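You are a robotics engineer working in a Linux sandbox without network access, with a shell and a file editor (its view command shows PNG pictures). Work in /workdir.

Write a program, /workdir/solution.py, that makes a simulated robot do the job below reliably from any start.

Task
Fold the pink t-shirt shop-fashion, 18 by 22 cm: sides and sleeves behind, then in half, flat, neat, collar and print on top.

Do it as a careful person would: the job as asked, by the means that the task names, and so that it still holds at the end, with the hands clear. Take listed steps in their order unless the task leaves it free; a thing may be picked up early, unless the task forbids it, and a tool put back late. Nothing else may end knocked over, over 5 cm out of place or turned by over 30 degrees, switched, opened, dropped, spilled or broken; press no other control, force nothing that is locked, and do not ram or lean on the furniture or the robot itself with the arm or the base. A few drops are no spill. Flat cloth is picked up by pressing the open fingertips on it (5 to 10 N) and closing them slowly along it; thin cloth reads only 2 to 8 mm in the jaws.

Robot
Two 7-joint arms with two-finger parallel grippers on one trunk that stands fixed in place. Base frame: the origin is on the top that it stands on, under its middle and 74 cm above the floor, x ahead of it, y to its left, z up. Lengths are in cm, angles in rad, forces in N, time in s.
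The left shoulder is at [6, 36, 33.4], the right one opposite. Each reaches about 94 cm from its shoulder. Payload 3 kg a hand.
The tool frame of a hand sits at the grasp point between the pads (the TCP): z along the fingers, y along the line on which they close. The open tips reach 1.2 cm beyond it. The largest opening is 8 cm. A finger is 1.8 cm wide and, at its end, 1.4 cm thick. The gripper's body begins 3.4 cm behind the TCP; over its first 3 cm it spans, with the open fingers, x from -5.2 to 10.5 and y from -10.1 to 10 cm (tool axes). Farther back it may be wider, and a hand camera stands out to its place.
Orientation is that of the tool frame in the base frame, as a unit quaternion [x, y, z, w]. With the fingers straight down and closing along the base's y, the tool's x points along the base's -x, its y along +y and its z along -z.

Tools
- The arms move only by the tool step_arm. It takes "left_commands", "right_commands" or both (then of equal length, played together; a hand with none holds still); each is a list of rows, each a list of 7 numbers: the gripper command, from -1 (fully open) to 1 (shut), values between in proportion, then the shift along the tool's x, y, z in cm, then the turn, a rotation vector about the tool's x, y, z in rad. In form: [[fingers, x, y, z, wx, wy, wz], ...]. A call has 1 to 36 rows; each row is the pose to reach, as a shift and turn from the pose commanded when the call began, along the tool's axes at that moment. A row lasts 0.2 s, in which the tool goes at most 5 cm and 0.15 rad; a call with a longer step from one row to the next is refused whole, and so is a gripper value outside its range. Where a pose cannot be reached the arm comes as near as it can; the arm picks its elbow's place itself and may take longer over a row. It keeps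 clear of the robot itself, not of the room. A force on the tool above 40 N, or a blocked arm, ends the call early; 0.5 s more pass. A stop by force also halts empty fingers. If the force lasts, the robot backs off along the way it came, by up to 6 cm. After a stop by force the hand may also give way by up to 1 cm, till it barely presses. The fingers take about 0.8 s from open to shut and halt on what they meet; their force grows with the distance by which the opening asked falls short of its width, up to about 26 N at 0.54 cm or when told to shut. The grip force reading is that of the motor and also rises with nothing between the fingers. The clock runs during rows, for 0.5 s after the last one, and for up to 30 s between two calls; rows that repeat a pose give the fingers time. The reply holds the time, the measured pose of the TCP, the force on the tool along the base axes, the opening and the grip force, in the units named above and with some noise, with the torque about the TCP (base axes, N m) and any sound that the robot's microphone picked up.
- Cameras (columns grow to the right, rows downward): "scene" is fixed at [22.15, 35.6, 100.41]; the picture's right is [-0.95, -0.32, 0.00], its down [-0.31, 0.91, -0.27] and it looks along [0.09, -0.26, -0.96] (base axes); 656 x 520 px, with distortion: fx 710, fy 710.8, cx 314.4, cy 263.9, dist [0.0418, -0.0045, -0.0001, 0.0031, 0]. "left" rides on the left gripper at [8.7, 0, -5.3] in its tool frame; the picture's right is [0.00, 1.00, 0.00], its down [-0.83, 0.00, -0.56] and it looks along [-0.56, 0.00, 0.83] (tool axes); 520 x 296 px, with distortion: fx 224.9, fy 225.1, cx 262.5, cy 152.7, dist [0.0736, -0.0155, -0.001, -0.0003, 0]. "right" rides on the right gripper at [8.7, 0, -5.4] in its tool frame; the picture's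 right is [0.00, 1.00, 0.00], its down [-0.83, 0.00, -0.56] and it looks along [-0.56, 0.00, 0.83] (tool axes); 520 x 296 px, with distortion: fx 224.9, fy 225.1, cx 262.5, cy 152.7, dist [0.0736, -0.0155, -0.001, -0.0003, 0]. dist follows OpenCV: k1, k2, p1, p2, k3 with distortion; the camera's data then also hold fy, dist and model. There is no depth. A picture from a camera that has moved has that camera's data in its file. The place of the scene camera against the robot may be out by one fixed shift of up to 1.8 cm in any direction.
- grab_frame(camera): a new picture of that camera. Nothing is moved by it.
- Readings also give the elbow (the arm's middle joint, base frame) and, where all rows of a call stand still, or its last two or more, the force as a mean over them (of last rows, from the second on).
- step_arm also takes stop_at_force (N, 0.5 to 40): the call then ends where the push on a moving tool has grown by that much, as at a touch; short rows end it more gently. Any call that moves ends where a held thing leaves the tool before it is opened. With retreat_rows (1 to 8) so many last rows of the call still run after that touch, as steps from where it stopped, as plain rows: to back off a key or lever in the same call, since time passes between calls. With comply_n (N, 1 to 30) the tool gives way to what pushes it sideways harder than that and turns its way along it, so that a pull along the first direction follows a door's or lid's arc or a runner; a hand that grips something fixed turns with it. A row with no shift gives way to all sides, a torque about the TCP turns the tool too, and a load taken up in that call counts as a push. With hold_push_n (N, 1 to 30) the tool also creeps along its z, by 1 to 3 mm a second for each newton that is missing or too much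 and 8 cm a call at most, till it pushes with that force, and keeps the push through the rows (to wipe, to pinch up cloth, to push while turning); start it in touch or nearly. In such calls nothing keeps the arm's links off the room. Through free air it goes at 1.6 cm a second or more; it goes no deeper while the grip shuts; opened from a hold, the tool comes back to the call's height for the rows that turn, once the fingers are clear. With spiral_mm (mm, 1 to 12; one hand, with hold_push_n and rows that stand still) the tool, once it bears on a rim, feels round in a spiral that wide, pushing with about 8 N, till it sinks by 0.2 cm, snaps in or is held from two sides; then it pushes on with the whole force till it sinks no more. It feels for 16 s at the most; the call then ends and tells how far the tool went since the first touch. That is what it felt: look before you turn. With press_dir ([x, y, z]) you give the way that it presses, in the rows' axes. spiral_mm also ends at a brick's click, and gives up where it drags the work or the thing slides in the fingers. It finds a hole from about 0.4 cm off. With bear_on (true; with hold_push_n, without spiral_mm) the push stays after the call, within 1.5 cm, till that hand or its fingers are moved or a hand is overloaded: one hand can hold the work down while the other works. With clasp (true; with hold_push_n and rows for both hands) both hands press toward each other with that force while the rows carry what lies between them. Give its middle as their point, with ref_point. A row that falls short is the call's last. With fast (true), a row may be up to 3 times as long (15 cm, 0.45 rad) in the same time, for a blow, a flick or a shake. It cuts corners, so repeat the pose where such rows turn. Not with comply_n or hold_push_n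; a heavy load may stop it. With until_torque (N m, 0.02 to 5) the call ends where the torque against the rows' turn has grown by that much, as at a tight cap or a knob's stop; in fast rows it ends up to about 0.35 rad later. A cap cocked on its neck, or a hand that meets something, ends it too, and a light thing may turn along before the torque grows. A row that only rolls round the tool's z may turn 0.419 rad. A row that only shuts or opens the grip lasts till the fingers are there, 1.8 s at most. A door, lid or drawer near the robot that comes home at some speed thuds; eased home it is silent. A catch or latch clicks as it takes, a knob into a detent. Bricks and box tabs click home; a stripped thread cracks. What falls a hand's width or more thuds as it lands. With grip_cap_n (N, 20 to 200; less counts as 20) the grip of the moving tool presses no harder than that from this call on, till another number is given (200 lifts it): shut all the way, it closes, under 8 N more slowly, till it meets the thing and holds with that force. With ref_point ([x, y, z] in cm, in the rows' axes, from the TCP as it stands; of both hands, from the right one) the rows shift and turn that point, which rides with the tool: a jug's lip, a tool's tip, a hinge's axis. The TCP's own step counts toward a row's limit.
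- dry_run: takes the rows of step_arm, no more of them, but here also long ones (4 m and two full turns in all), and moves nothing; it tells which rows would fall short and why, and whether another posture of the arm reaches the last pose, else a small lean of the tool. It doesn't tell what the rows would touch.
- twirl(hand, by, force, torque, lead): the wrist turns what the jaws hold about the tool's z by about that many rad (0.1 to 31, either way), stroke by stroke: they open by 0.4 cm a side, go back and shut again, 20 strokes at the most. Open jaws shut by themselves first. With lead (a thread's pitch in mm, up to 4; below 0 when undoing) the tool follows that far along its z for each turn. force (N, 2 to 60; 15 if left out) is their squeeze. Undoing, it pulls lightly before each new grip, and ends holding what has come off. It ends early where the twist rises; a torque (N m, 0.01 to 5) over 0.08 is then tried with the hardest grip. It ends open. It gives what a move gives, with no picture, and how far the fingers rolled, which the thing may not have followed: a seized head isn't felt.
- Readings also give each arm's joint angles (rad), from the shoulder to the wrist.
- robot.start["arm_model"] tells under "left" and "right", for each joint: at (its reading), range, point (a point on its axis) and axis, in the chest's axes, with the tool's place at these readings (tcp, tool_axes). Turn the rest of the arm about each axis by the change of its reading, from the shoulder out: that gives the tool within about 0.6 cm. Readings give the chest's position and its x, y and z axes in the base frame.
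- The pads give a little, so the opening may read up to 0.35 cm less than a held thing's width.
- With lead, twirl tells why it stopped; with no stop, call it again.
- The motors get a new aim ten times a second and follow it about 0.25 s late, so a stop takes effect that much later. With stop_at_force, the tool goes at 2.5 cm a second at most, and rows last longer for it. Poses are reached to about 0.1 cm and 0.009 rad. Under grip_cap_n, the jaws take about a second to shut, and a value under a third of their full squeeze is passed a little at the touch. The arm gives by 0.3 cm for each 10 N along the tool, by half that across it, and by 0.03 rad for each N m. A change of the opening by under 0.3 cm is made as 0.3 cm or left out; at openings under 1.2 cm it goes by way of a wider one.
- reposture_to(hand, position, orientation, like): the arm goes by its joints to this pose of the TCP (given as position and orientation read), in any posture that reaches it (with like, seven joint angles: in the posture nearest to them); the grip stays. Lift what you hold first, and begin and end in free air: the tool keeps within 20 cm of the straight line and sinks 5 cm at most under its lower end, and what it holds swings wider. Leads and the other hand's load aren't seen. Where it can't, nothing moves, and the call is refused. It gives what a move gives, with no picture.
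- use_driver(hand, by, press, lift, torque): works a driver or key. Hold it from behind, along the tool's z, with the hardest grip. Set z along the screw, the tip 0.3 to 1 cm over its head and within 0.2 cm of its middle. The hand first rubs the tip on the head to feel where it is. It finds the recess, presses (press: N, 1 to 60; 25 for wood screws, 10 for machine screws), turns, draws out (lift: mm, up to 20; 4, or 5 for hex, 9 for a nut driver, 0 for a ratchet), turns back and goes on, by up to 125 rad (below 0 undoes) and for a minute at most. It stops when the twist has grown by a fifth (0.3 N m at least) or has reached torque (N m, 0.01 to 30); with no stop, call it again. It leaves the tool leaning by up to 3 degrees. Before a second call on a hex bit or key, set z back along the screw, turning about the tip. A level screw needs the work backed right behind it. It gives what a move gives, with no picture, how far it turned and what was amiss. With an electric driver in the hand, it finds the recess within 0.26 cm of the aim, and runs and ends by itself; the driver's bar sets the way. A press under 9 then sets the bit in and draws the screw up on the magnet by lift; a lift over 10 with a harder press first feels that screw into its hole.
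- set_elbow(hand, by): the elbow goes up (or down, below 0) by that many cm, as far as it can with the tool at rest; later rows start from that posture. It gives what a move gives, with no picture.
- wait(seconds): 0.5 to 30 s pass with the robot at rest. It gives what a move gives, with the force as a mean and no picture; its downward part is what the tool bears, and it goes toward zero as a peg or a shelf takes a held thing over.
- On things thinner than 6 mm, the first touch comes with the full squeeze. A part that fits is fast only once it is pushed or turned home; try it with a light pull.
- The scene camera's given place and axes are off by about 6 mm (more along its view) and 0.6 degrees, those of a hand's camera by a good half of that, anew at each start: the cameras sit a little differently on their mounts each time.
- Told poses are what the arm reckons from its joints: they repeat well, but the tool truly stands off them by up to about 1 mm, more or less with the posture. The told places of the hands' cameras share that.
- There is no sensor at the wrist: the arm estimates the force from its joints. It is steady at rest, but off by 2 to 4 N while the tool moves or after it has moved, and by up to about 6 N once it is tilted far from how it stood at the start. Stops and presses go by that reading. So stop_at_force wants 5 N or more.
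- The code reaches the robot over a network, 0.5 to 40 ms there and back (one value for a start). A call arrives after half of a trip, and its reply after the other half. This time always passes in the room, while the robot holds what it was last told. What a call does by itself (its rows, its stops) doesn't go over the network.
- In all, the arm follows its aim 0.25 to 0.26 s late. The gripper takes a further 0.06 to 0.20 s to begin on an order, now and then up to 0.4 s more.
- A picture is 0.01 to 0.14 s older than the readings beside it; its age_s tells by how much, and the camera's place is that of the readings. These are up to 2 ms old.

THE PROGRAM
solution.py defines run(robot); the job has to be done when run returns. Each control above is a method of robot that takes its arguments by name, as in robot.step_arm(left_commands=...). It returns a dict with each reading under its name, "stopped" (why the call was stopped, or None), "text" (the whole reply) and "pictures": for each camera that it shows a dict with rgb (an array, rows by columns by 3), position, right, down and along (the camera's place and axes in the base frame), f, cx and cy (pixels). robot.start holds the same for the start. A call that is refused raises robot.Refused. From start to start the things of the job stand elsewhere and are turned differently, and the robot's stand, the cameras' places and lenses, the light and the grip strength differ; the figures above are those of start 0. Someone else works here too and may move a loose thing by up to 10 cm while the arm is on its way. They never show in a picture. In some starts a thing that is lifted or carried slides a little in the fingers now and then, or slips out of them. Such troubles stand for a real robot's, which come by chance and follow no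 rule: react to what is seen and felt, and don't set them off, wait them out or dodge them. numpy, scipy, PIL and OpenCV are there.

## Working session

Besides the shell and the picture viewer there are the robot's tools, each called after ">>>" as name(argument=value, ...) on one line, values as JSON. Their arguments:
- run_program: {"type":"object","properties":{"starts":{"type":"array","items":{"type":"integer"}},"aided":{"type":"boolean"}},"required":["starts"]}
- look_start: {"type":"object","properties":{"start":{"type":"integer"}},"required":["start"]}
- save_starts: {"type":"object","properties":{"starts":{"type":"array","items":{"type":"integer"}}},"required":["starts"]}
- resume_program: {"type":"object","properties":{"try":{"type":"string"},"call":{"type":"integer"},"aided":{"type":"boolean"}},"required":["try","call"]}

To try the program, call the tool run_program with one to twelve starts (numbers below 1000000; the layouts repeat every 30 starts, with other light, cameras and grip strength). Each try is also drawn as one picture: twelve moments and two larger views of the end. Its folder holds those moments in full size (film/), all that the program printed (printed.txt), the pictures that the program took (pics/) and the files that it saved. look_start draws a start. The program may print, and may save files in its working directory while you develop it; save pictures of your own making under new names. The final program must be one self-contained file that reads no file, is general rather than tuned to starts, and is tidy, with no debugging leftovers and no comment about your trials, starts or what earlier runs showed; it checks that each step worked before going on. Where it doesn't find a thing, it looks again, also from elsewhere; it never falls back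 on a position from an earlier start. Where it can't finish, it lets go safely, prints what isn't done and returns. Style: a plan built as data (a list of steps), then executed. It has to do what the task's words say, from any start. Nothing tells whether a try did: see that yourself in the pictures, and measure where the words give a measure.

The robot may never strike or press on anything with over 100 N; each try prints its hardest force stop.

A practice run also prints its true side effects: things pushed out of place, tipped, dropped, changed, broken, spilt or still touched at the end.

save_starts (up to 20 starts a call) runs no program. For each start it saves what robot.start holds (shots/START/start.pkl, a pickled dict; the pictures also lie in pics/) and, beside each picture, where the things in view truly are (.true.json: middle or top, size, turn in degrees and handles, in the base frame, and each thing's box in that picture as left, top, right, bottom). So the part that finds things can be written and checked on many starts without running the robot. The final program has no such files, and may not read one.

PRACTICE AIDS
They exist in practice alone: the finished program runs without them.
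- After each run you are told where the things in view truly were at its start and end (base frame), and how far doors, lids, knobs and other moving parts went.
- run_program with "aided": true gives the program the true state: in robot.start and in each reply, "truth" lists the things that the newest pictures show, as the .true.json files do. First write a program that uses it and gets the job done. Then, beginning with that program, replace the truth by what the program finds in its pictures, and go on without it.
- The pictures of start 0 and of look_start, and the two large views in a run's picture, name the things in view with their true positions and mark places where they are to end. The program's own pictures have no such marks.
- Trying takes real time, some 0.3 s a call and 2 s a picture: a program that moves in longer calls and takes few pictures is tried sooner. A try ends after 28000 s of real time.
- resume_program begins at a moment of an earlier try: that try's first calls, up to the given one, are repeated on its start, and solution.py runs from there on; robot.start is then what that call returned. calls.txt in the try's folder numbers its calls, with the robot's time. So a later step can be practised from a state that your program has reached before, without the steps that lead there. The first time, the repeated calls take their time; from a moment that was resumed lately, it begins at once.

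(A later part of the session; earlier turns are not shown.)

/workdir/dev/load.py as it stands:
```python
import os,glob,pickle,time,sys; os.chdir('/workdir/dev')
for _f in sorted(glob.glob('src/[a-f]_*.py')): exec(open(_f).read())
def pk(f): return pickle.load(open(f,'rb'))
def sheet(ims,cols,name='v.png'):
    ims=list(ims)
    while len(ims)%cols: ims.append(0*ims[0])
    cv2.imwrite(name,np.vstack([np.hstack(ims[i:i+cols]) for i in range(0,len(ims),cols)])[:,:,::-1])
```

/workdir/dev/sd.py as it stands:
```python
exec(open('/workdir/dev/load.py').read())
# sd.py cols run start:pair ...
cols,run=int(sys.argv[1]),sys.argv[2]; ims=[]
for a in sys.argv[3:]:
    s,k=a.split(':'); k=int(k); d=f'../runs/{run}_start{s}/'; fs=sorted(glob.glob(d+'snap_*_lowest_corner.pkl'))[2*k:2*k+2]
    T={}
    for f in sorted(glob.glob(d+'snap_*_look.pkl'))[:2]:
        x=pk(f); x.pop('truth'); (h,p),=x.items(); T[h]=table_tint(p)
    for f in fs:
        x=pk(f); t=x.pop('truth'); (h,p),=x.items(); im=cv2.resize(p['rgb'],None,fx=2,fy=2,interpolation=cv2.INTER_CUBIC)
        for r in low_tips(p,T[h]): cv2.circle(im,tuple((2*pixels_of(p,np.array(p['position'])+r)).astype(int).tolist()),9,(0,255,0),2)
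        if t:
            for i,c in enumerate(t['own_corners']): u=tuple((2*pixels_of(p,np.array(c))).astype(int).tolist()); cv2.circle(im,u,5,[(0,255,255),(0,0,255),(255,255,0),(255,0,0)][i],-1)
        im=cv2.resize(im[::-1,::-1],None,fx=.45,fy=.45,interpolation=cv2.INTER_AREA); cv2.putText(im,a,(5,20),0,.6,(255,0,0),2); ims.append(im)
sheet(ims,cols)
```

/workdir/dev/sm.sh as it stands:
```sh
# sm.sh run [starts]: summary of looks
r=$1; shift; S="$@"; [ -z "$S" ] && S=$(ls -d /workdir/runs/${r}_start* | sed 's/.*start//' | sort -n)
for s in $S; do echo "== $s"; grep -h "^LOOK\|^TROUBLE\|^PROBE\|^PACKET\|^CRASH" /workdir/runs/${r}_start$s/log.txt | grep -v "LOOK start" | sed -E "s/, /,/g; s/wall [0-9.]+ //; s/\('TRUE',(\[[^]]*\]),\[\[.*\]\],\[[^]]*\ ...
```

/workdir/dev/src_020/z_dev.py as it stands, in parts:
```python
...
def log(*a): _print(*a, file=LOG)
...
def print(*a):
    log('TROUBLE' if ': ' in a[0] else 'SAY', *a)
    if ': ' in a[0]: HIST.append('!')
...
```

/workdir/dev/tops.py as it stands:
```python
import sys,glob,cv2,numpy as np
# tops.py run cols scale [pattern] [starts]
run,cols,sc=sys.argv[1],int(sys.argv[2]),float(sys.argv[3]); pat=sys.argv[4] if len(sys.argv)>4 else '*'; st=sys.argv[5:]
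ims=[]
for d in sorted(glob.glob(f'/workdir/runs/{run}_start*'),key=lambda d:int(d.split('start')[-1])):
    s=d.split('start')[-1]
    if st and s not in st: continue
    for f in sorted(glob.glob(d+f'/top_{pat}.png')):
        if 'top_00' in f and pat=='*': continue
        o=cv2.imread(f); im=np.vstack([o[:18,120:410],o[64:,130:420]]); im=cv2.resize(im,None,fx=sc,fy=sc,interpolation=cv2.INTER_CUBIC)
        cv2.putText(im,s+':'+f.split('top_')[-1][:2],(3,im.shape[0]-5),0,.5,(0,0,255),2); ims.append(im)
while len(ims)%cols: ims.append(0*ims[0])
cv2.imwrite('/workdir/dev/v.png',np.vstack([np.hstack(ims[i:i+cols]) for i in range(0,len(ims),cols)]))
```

```bash
cd /workdir/dev; cat > ms.py <<'E'
import sys,re,glob,numpy as np
run=sys.argv[1]; N=['hA','hB','sA','sB','nk']
for d in sorted(glob.glob(f'../runs/{run}_start*'),key=lambda d:int(d.split('start')[-1])):
    out=[]
    for l in open(d+'/log.txt'):
        if l.startswith('M '):
            _,tag,t,rest=l.split(' ',3); H,T,O=eval(rest.replace('] [','], [').replace('] None [','], None, ['))
            if T is None: out.append(tag+'?'); continue
            H,T=np.array(H),np.array(T)
            if tag[0]=='h':
                h=H[H[:,2].argmax()]; out.append(('\n    ' if tag=='hang' else '')+f'{tag} '+' '.join(f'{n}{h[2]-p[2]:.0f}' for n,p in zip(N,T)))
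            else: out.append(('\n  * ' if tag=='taut' else '')+f'{tag} '+' '.join(f'{n}({p[1]:.0f},{H[:,2].mean()-p[2]:.0f})' for n,p in zip(N,T) if np.linalg.norm(H-p,axis=1).min()>4.5)+' |')
        if l.startswith('TROUBLE'): out.append(l[8:110].strip())
        if l.startswith('LOOK spread'): out.append('=> '+' '.join(l.split()[2:4])+' '+re.search(r'print [\d.]+',l)[0]+' y'+re.search(r'fits \[([\d.]+)',l)[1])
    print(d.split('start')[-1],*out)
E
python ms.py 021; python tops.py 021 7 0.9 '*spread'
```

```text
0 
  * taut hB(5,18) sB(-4,19) nk(-20,-2) | swing hB(5,18) sB(-3,20) nk(-19,-1) | bounce hB(5,19) sB(0,24) nk(-18,4) | => area 604 print 0.0 y1.78 
  * taut hA(4,17) sA(12,31) nk(-12,23) | bounce hA(4,18) sA(12,32) nk(-12,23) | snap hA(4,18) sA(12,32) nk(-12,23) | => area 1091 print 0.0 y0.3
1 
    hang hA6 hB13 sA40 sB37 nk41 hbounce hA6 hB14 sA41 sB38 nk41 
    hang hA42 hB38 sA16 sB23 nk-0 hbounce hA42 hB38 sA17 sB23 nk-0 
    hang hA1 hB24 sA46 sB32 nk40 hbounce hA1 hB25 sA47 sB32 nk41 
  * taut hB(4,18) sB(-5,16) nk(-19,4) | bounce hB(4,19) sB(-5,16) nk(-18,6) | snap hB(4,19) sB(-6,14) nk(-18,9) | => area 611 print 0.0 y1.79 
    hang hA42 hB37 sA18 sB27 nk2 hbounce hA44 hB39 sA19 sB28 nk2 
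    hang hA0 hB27 sA48 sB30 nk41 hbounce hA0 hB27 sA48 sB31 nk41 
  * taut hB(3,19) sB(-3,16) nk(-19,2) | snap hB(3,19) sB(-5,11) nk(-17,11) | jerk hB(3,19) sB(-5,11) nk(-17,12) | => area 613 print 0.0 y1.74
2 
    hang hA8 hB15 sA40 sB38 nk42 hjerk hA8 hB15 sA40 sB38 nk42 
    hang hA41 hB37 sA15 sB28 nk2 hjerk hA41 hB37 sA15 sB28 nk2 
    hang hA2 hB21 sA44 sB28 nk38 hjerk hA2 hB21 sA44 sB28 nk38 
  * taut hB(6,16) sB(1,19) nk(-18,1) | snap hB(6,17) sB(3,21) nk(-17,4) | jerk hB(6,18) sB(3,22) nk(-17,5) | => area 621 print 7.2 y1.78
3 
  * taut hB(8,20) sA(-16,11) sB(3,22) nk(-20,8) | jerk hB(8,20) sA(-16,11) sB(3,22) nk(-20,8) | swing hB(8,20) sA(-18,12) sB(2,23) nk(-19,8) | => area 721 print 0.0 y1.48 
  * taut hA(-4,17) sA(-11,31) nk(13,23) | swing hA(-4,17) sA(-11,32) nk(13,23) | bounce hA(-4,17) sA(-11,32) nk(13,23) | => area 977 print 0.6 y0.32 
  * taut hB(-3,17) sB(-11,29) nk(13,20) | bounce hB(-3,18) sB(-12,29) nk(13,20) | snap hB(-3,18) sB(-12,29) nk(13,20) | => area 908 print 0.0 y0.54
4 
    hang hA6 hB14 sA39 sB36 nk39 hbounce hA7 hB15 sA40 sB36 nk40 
    hang hA47 hB32 sA-2 sB31 nk5 hbounce hA47 hB32 sA-2 sB31 nk5 
  * taut hB(6,17) sB(1,20) nk(-20,6) | swing hB(6,16) sB(1,20) nk(-20,6) | bounce hB(6,17) sB(1,20) nk(-20,5) | => area 575 print 0.0 y1.87 
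    hang hA35 hB50 sA47 sB-0 nk24 hbounce hA36 hB51 sA48 sB-0 nk24 
    hang hA27 hB2 sA33 sB47 nk44 hbounce hA27 hB2 sA33 sB47 nk44 spread the shirt out: the hanging shirt's corner could not be caught => area 386 print 0.0 y3.68
5 
    hang hA6 hB16 sA39 sB34 nk39 hjerk hA6 hB16 sA40 sB34 nk39 
    hang hA41 hB37 sA14 sB20 nk0 hjerk hA41 hB37 sA14 sB21 nk0 
    hang hA2 hB20 sA46 sB32 nk41 hjerk hA2 hB20 sA46 sB32 nk41 
  * taut hB(6,18) sB(5,27) nk(-17,12) | bounce hB(6,19) sB(5,28) nk(-17,13) | snap hB(6,19) sB(5,28) nk(-17,13) | => area 687 print 0.0 y1.21 
    hang hA33 hB47 sA41 sB2 nk18 hjerk hA33 hB48 sA42 sB2 nk18 
    hang hA26 hB2 sA36 sB49 nk42 hjerk hA26 hB2 sA36 sB49 nk42 
  * taut hA(5,19) sA(4,28) sB(-25,6) nk(-18,14) | snap hA(4,20) sA(4,28) sB(-25,6) nk(-18,14) | jerk hA(4,20) sA(4,28) sB(-25,6) nk(-18,14) | => area 773 print 0.0 y1.24
7 
    hang hA5 hB10 sA38 sB36 nk40 hbounce hA6 hB10 sA39 sB36 nk40 
    hang hA42 hB36 sA12 sB24 nk1 hbounce hA42 hB36 sA12 sB24 nk1 
    hang hA2 hB24 sA46 sB31 nk40 hbounce hA2 hB24 sA47 sB31 nk41 
  * taut hB(6,18) sB(-7,11) nk(-16,14) | jerk hB(6,19) sB(-8,8) nk(-13,19) | swing hB(5,19) sB(13,24) nk(-10,22) | => area 912 print 25.7 y0.68 spread the shirt out: the right hand has no cloth => area 935 print 25.3 y0.86 
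    hang hA34 hB49 sA48 sB1 nk25 hbounce hA34 hB50 sA48 sB1 nk26 
    hang hA26 hB1 sA34 sB48 nk42 hbounce hA26 hB1 sA34 sB48 nk42 
  * taut hA(4,18) sA(11,30) nk(-12,21) | bounce hA(4,19) sA(12,31) nk(-13,22) | snap hA(4,19) sA(11,31) nk(-12,22) | => area 870 print 0.0 y0.81
8 
    hang hA6 hB14 sA41 sB38 nk42 hjerk hA7 hB15 sA41 sB38 nk42 
    hang hA41 hB36 sA13 sB27 nk2 hjerk hA41 hB36 sA13 sB27 nk2 
    hang hA1 hB23 sA46 sB31 nk40 hjerk hA1 hB23 sA46 sB31 nk40 
  * taut hB(2,14) sB(-3,19) nk(-19,-0) | swing hB(3,15) sB(-2,21) nk(-18,0) | bounce hB(6,19) sB(2,25) nk(-17,6) | => area 584 print 0.0 y1.5 
    hang hA32 hB46 sA44 sB0 nk22 hjerk hA32 hB47 sA44 sB0 nk22 
    hang hA24 hB1 sA33 sB46 nk40 hjerk hA24 hB1 sA32 sB46 nk40 
  * taut hA(4,17) sA(11,30) nk(-13,21) | bounce hA(4,18) sA(12,31) nk(-13,22) | snap hA(4,18) sA(12,31) nk(-13,22) | => area 1094 print 0.0 y0.34
9 
  * taut hB(-4,8) sB(-5,10) nk(-16,12) | bounce hB(1,18) sB(-3,6) nk(-13,19) | snap hB(1,19) sB(13,28) nk(-12,21) | => area 1026 print 25.6 y0.38 
  * taut hA(6,18) sA(5,27) sB(-24,8) nk(-17,14) | snap hA(6,19) sA(5,28) sB(-24,8) nk(-17,14) | jerk hA(6,19) sA(5,28) sB(-24,8) nk(-17,15) | => area 790 print 0.0 y1.29
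10 
    hang hA26 hB43 sA43 sB6 nk25 hbounce hA26 hB44 sA44 sB7 nk25 
    hang hA46 hB30 sA2 sB44 nk21 hbounce hA47 hB30 sA2 sB44 nk21 
  * taut hB(3,17) sB(9,31) nk(-14,21) | snap hB(3,18) sB(10,31) nk(-14,21) | jerk hB(3,18) sB(10,32) nk(-14,21) | => area 1141 print 28.4 y0.48 
    hang hA36 hB48 sA40 sB4 nk15 hbounce hA36 hB49 sA40 sB4 nk15 
    hang hA23 hB2 sA35 sB46 nk41 hbounce hA23 hB2 sA35 sB47 nk41 
  * taut hA(6,18) sA(5,29) sB(-25,5) nk(-17,14) | jerk hA(6,18) sA(6,29) sB(-25,5) nk(-16,15) | swing hA(6,18) sA(6,30) sB(-25,5) nk(-16,15) | => area 890 print 0.0 y0.87
11 
    hang hA8 hB15 sA40 sB38 nk42 hjerk hA8 hB15 sA40 sB38 nk42 
    hang hA47 hB40 sA16 sB32 nk6 spread the shirt out: stopped in row 10 (right hand): the held thing left the tool; the commanded pose => area 339 print 0.0 y3.67 
    hang hA27 hB3 sA22 sB41 nk31 hjerk hA27 hB3 sA22 sB41 nk31 
    hang hA32 hB49 sA44 sB3 nk21 hjerk hA32 hB49 sA45 sB3 nk21 
  * taut hA(-2,19) sA(-13,26) nk(12,18) | swing hA(-3,19) sA(-13,26) nk(12,19) | bounce hA(-3,19) sA(-13,24) nk(12,18) | => area 750 print 0.0 y1.11 
    hang hA44 hB27 sA2 sB45 nk24 hjerk hA44 hB27 sA2 sB45 nk25 
    hang hA31 hB47 sA44 sB1 nk20 hjerk hA31 hB47 sA44 sB1 nk20 
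  * taut hA(0,22) sA(21,8) nk(-5,13) | bounce hA(0,21) sA(11,29) nk(-14,21) | snap hA(0,21) sA(11,29) nk(-14,21) | => area 802 print 0.0 y0.84
18 
  * taut hB(7,19) sB(3,23) nk(-18,7) | snap hB(7,19) sB(3,24) nk(-18,7) | jerk hB(7,19) sB(3,24) nk(-18,8) | => area 642 print 0.0 y1.96 
  * taut hA(5,19) sA(6,27) sB(-25,6) nk(-17,14) | jerk hA(5,20) sA(6,27) sB(-25,6) nk(-17,14) | swing hA(5,20) sA(6,27) sB(-25,6) nk(-17,13) | => area 845 print 0.0 y0.62
```

View /workdir/dev/v.png

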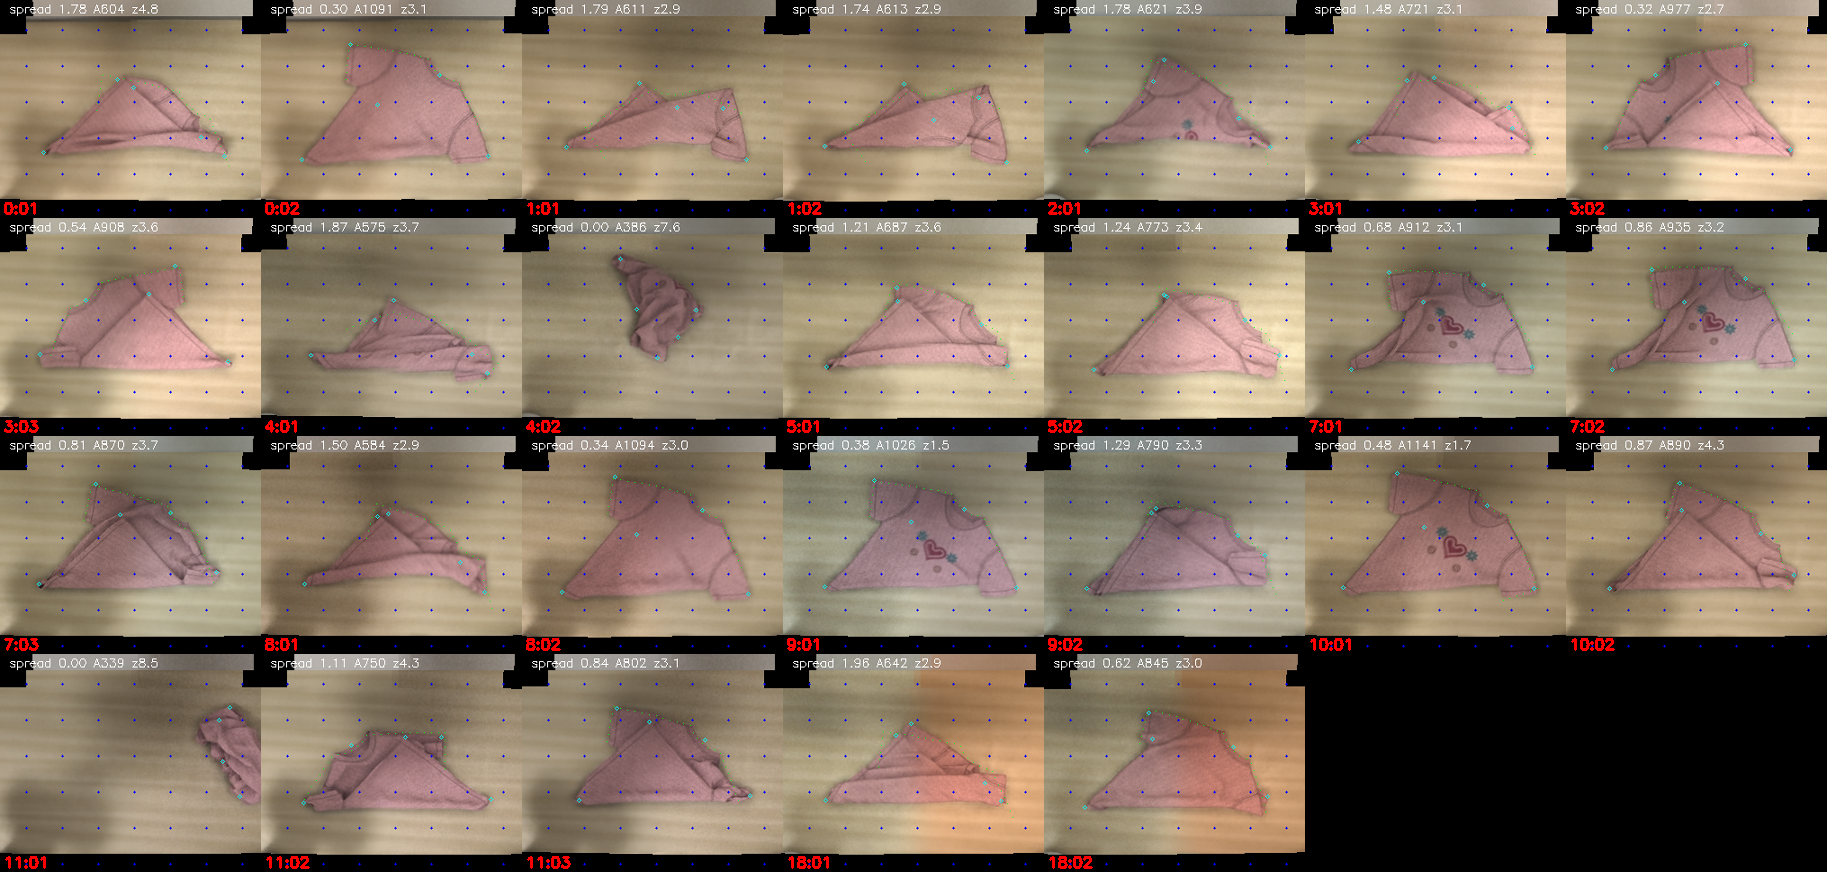

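```bash
cd /workdir/dev; python spr.py 021 | grep -v "^[0-9]" | sed 's/\[hold /[/g; s/ pick / p/g' | cut -c1-700 | grep -E "none|o0.00" ; python sd.py 4 020 1:1 1:4 10:3 10:4 15:0 0:3 0:6 0:7; cp v.png v2.png; python sd.py 4 021 4:3 4:4 4:5 4:6
```

```text
    [hemA@7 low slvA z35 pslvB e8.7 z33] o0.33 [slvA@13 low hemA z34 phemA e0.2 z34] o0.24 [hemA@2 low slvA z29 pslvA e1.2 z29] o0.40 [hemA@2 low slvA z29 none] [hemA@2 low slvA z28 pslvA e1.7 z29] o0.44 => spread area 604 print 0.0 y1.78 
    [hemB@4 low slvB z29 pslvB e1.6 z29] o0.00 [hemB@4 low slvB z29 pslvB e1.4 z29] o0.25 [slvB@3 low hemB z28 phemB e0.4 z28] o0.18 => spread area 977 print 0.6 y0.32 
    [slvB@1 low hemB z24 phemB e0.9 z24] o0.23 [hemB@3 low slvB z28 pslvB e4.5 z28] o0.00 [hemB@2 low slvB z28 none] [hemB@3 low slvB z28 none] [hemB@3 low slvB z28 none] [hemB@3 low slvB z28 pslvB e6.3 z28] o0.00 TROUBLE spread the shirt out: the hanging shirt's  => spread area 386 print 0.0 y3.68
    [hemA@7 low slvA z35 pslvA e8.4 z33] o0.00 [hemA@7 low slvA z34 pslvA e6.7 z32] o0.68 [slvA@3 low hemA z36 phemA e0.9 z36] o0.35 [slvA@3 low hemA z36 phemA e1.4 z36] o0.41 [slvA@3 low hemA z36 phemA e0.5 z36] o0.24 [hemA@2 low slvA z26 pslvA e0.5 z26] o0.24 => spread area 1026 print 25.6 y0.38 
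    [slvB@1 low hemB z25 pslvA e11.2 z23] o0.00 [slvB@1 low hemB z24 phemB e1.0 z25] o0.00 [slvB@1 low hemB z24 phemB e0.5 z24] o0.27 [hemB@2 low slvB z28 none] [hemB@2 low slvB z28 pslvB e3.1 z28] o0.22 => spread area 845 print 0.0 y0.62
```

View /workdir/dev/v2.png

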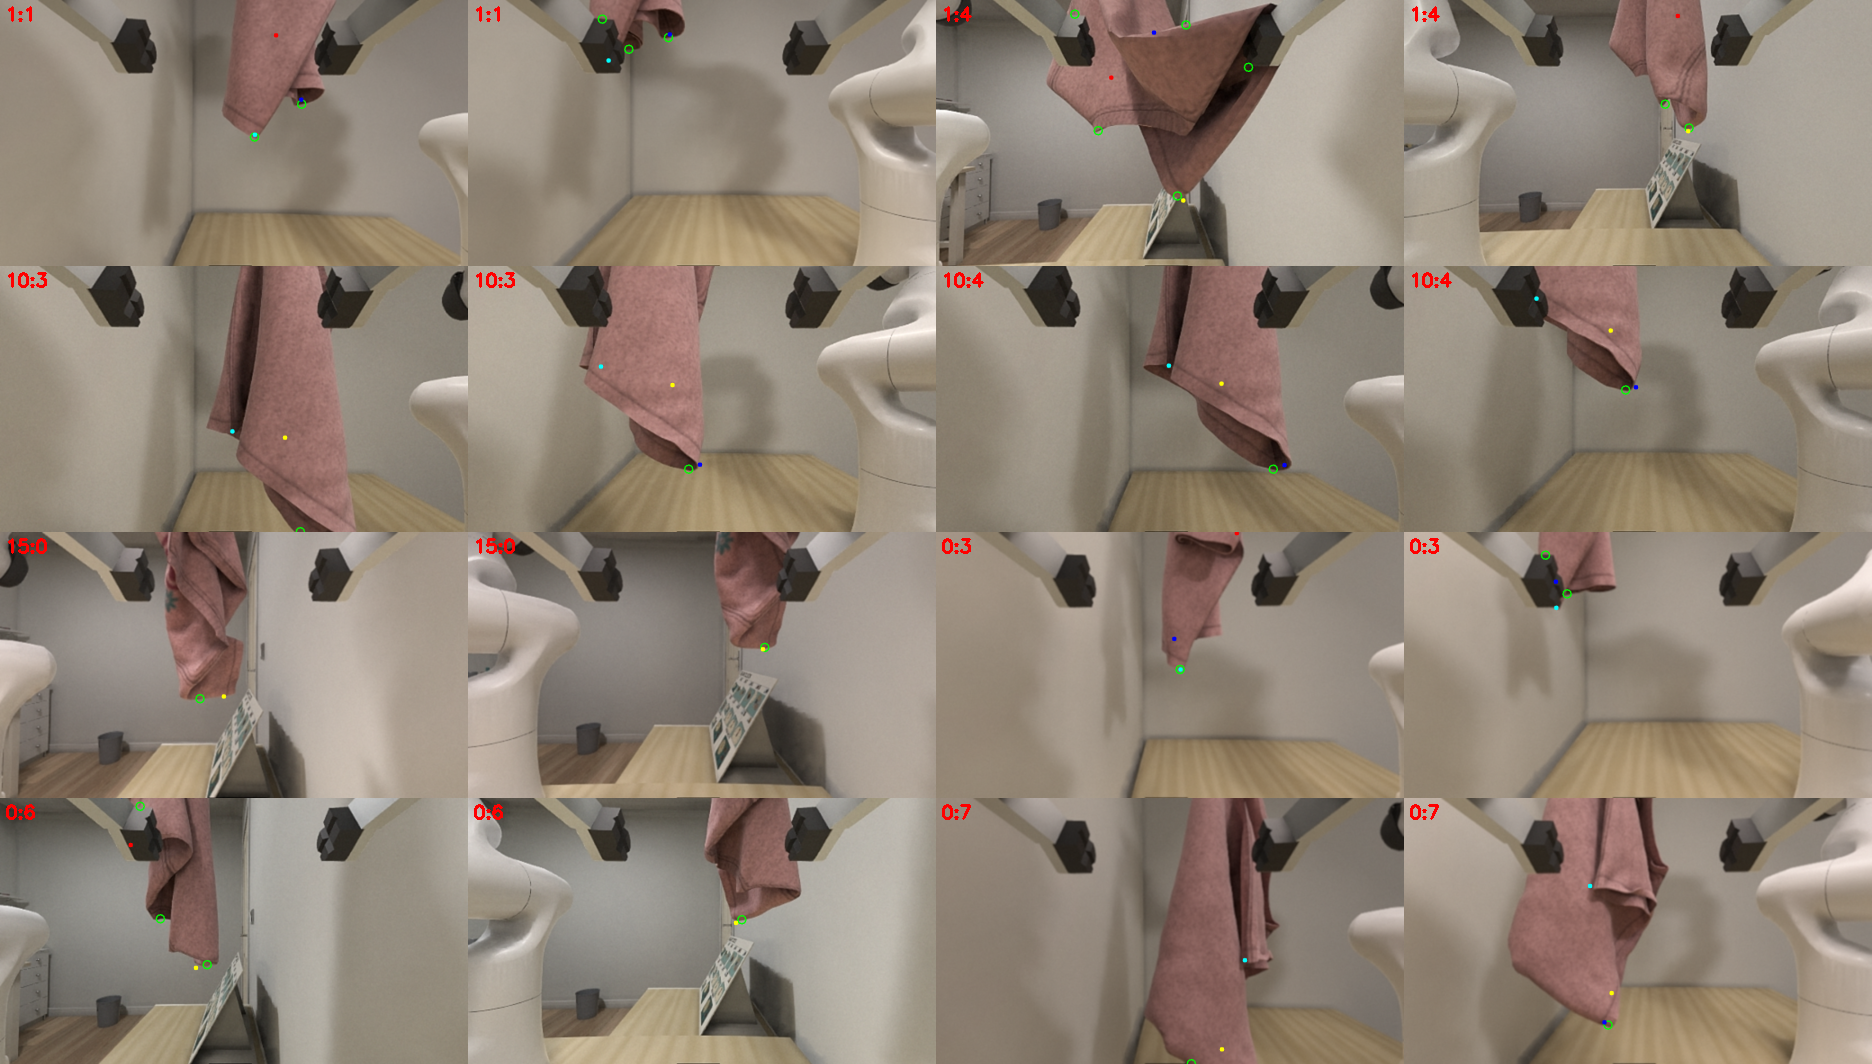

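View /workdir/dev/v.png

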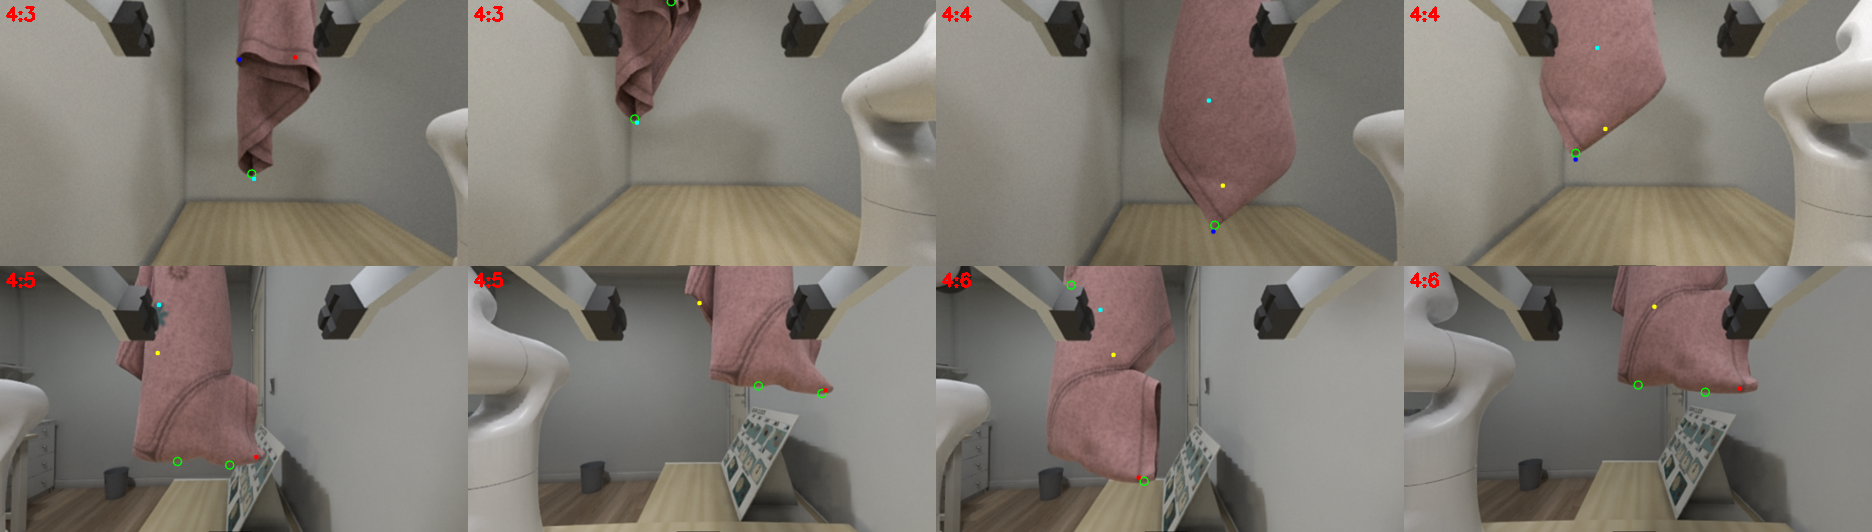

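```bash
cd /workdir/dev; python tops.py 020 6 1.05 '*[!d]' 15 26 30 1 12 14 23 ; sh sm.sh 020 15 26 30 1 12 14 23 | grep -v spread | cut -c1-150; grep -h "LOOK start" ../runs/02[01]_start*/log.txt | grep -o "wall [0-9.]*" | sort | uniq -c
```

```text
== 15
lay A1329 [41.0,46.6] p0.0 [0.58,1.51,2.63,4.76]  0.88,3.7)
lay A1343 [41.4,46.6] p0.0 [0.57,1.42,2.61,4.84]  0.88,3.0)
lay A1360 [41.7,46.2] p0.0 [0.56,1.33,2.65,4.93]  0.9,3.0)
== 26
lay A1411 [43.1,47.1] p31.8 [0.4,0.86,2.63,5.08]  0.95,2.6)
== 30
 ! stopped in row 5 (right hand): the force on the tool passed its limit at 40 N 
lay A1428 [43.1,48.3] p0.0 [0.43,0.85,2.62,5.11]  0.94,2.5)
side1 A1054 [32.5,43.9] p0.0 [1.87,4.31,0.97,2.74]  0.71,2.5)
side2 A724 [17.9,43.7] p0.0 [1.74,8.16,4.58,0.83]  0.49,4.3)
 ! stopped in row 15 (left hand): the force on the tool passed its limit at 84 N 
half A721 [17.9,43.5] p0.0 [1.75,8.16,4.57,0.82]  0.49,4.3)
 ! stopped in row 15 (left hand): the force on the tool passed its limit at 40 N 
half A721 [17.8,43.4] p0.0 [1.74,8.16,4.57,0.83]  0.49,4.3)
 ! stopped in row 15 (left hand): the force on the tool passed its limit at 57 N 
half A719 [17.9,43.4] p0.0 [1.73,8.16,4.57,0.84]  0.49,4.3)
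== 1
lay A1421 [43.2,48.5] p0.0 [0.46,0.83,2.53,4.99]  0.95,2.9)
side1 A1047 [32.0,44.2] p0.0 [1.82,4.39,0.96,2.56]  0.7,3.3)
side2 A710 [17.4,43.9] p0.0 [1.8,8.37,4.78,0.87]  0.49,3.3)
half A357 [17.5,21.5] p23.9 [4.84,11.31,8.94,7.46]  0.24,5.3)
PACKET [17.5,20.8] 0.943 26.1
== 12
lay A1436 [43.7,46.2] p0.0 [0.69,0.88,2.75,5.21]  0.94,2.9)
side1 A1092 [31.7,44.4] p0.0 [1.92,4.12,0.83,2.93]  0.73,2.8)
side2 A738 [18.0,44.0] p0.0 [1.91,8.15,4.55,0.65]  0.5,3.7)
half A373 [18.7,22.2] p24.7 [4.66,10.99,8.73,7.28]  0.25,3.8)
PACKET [18.6,21.5] 0.902 26.4
== 14
lay A1475 [42.3,50.3] p0.0 [0.49,0.69,2.92,5.31]  0.97,2.0)
side1 A1110 [33.8,42.9] p0.0 [1.87,3.72,0.6,3.08]  0.73,2.5)
side2 A774 [19.5,43.0] p0.0 [1.83,7.67,4.12,0.55]  0.5,3.2)
half A408 [19.5,22.0] p30.6 [4.37,10.5,8.25,7.04]  0.27,4.6)
PACKET [19.8,21.4] 0.943 27.7
== 23
lay A1434 [43.4,47.7] p0.0 [0.47,0.73,2.59,5.12]  0.96,2.7)
side1 A1099 [33.1,43.8] p0.0 [1.93,3.98,0.53,2.82]  0.73,2.7)
side2 A734 [17.5,44.2] p0.0 [1.89,8.16,4.57,0.6]  0.47,3.2)
half A374 [19.1,21.5] p26.8 [4.81,10.96,8.68,7.4]  0.25,4.1)
PACKET [18.8,21.0] 0.917 27.8
      2 wall 64.5
      1 wall 64.75
      1 wall 68.5
      2 wall 68.75
      3 wall 69.0
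      1 wall 69.25
      1 wall 69.5
      2 wall 69.75
      3 wall 73.5
      1 wall 73.75
      6 wall 74.0
      1 wall 74.75
```

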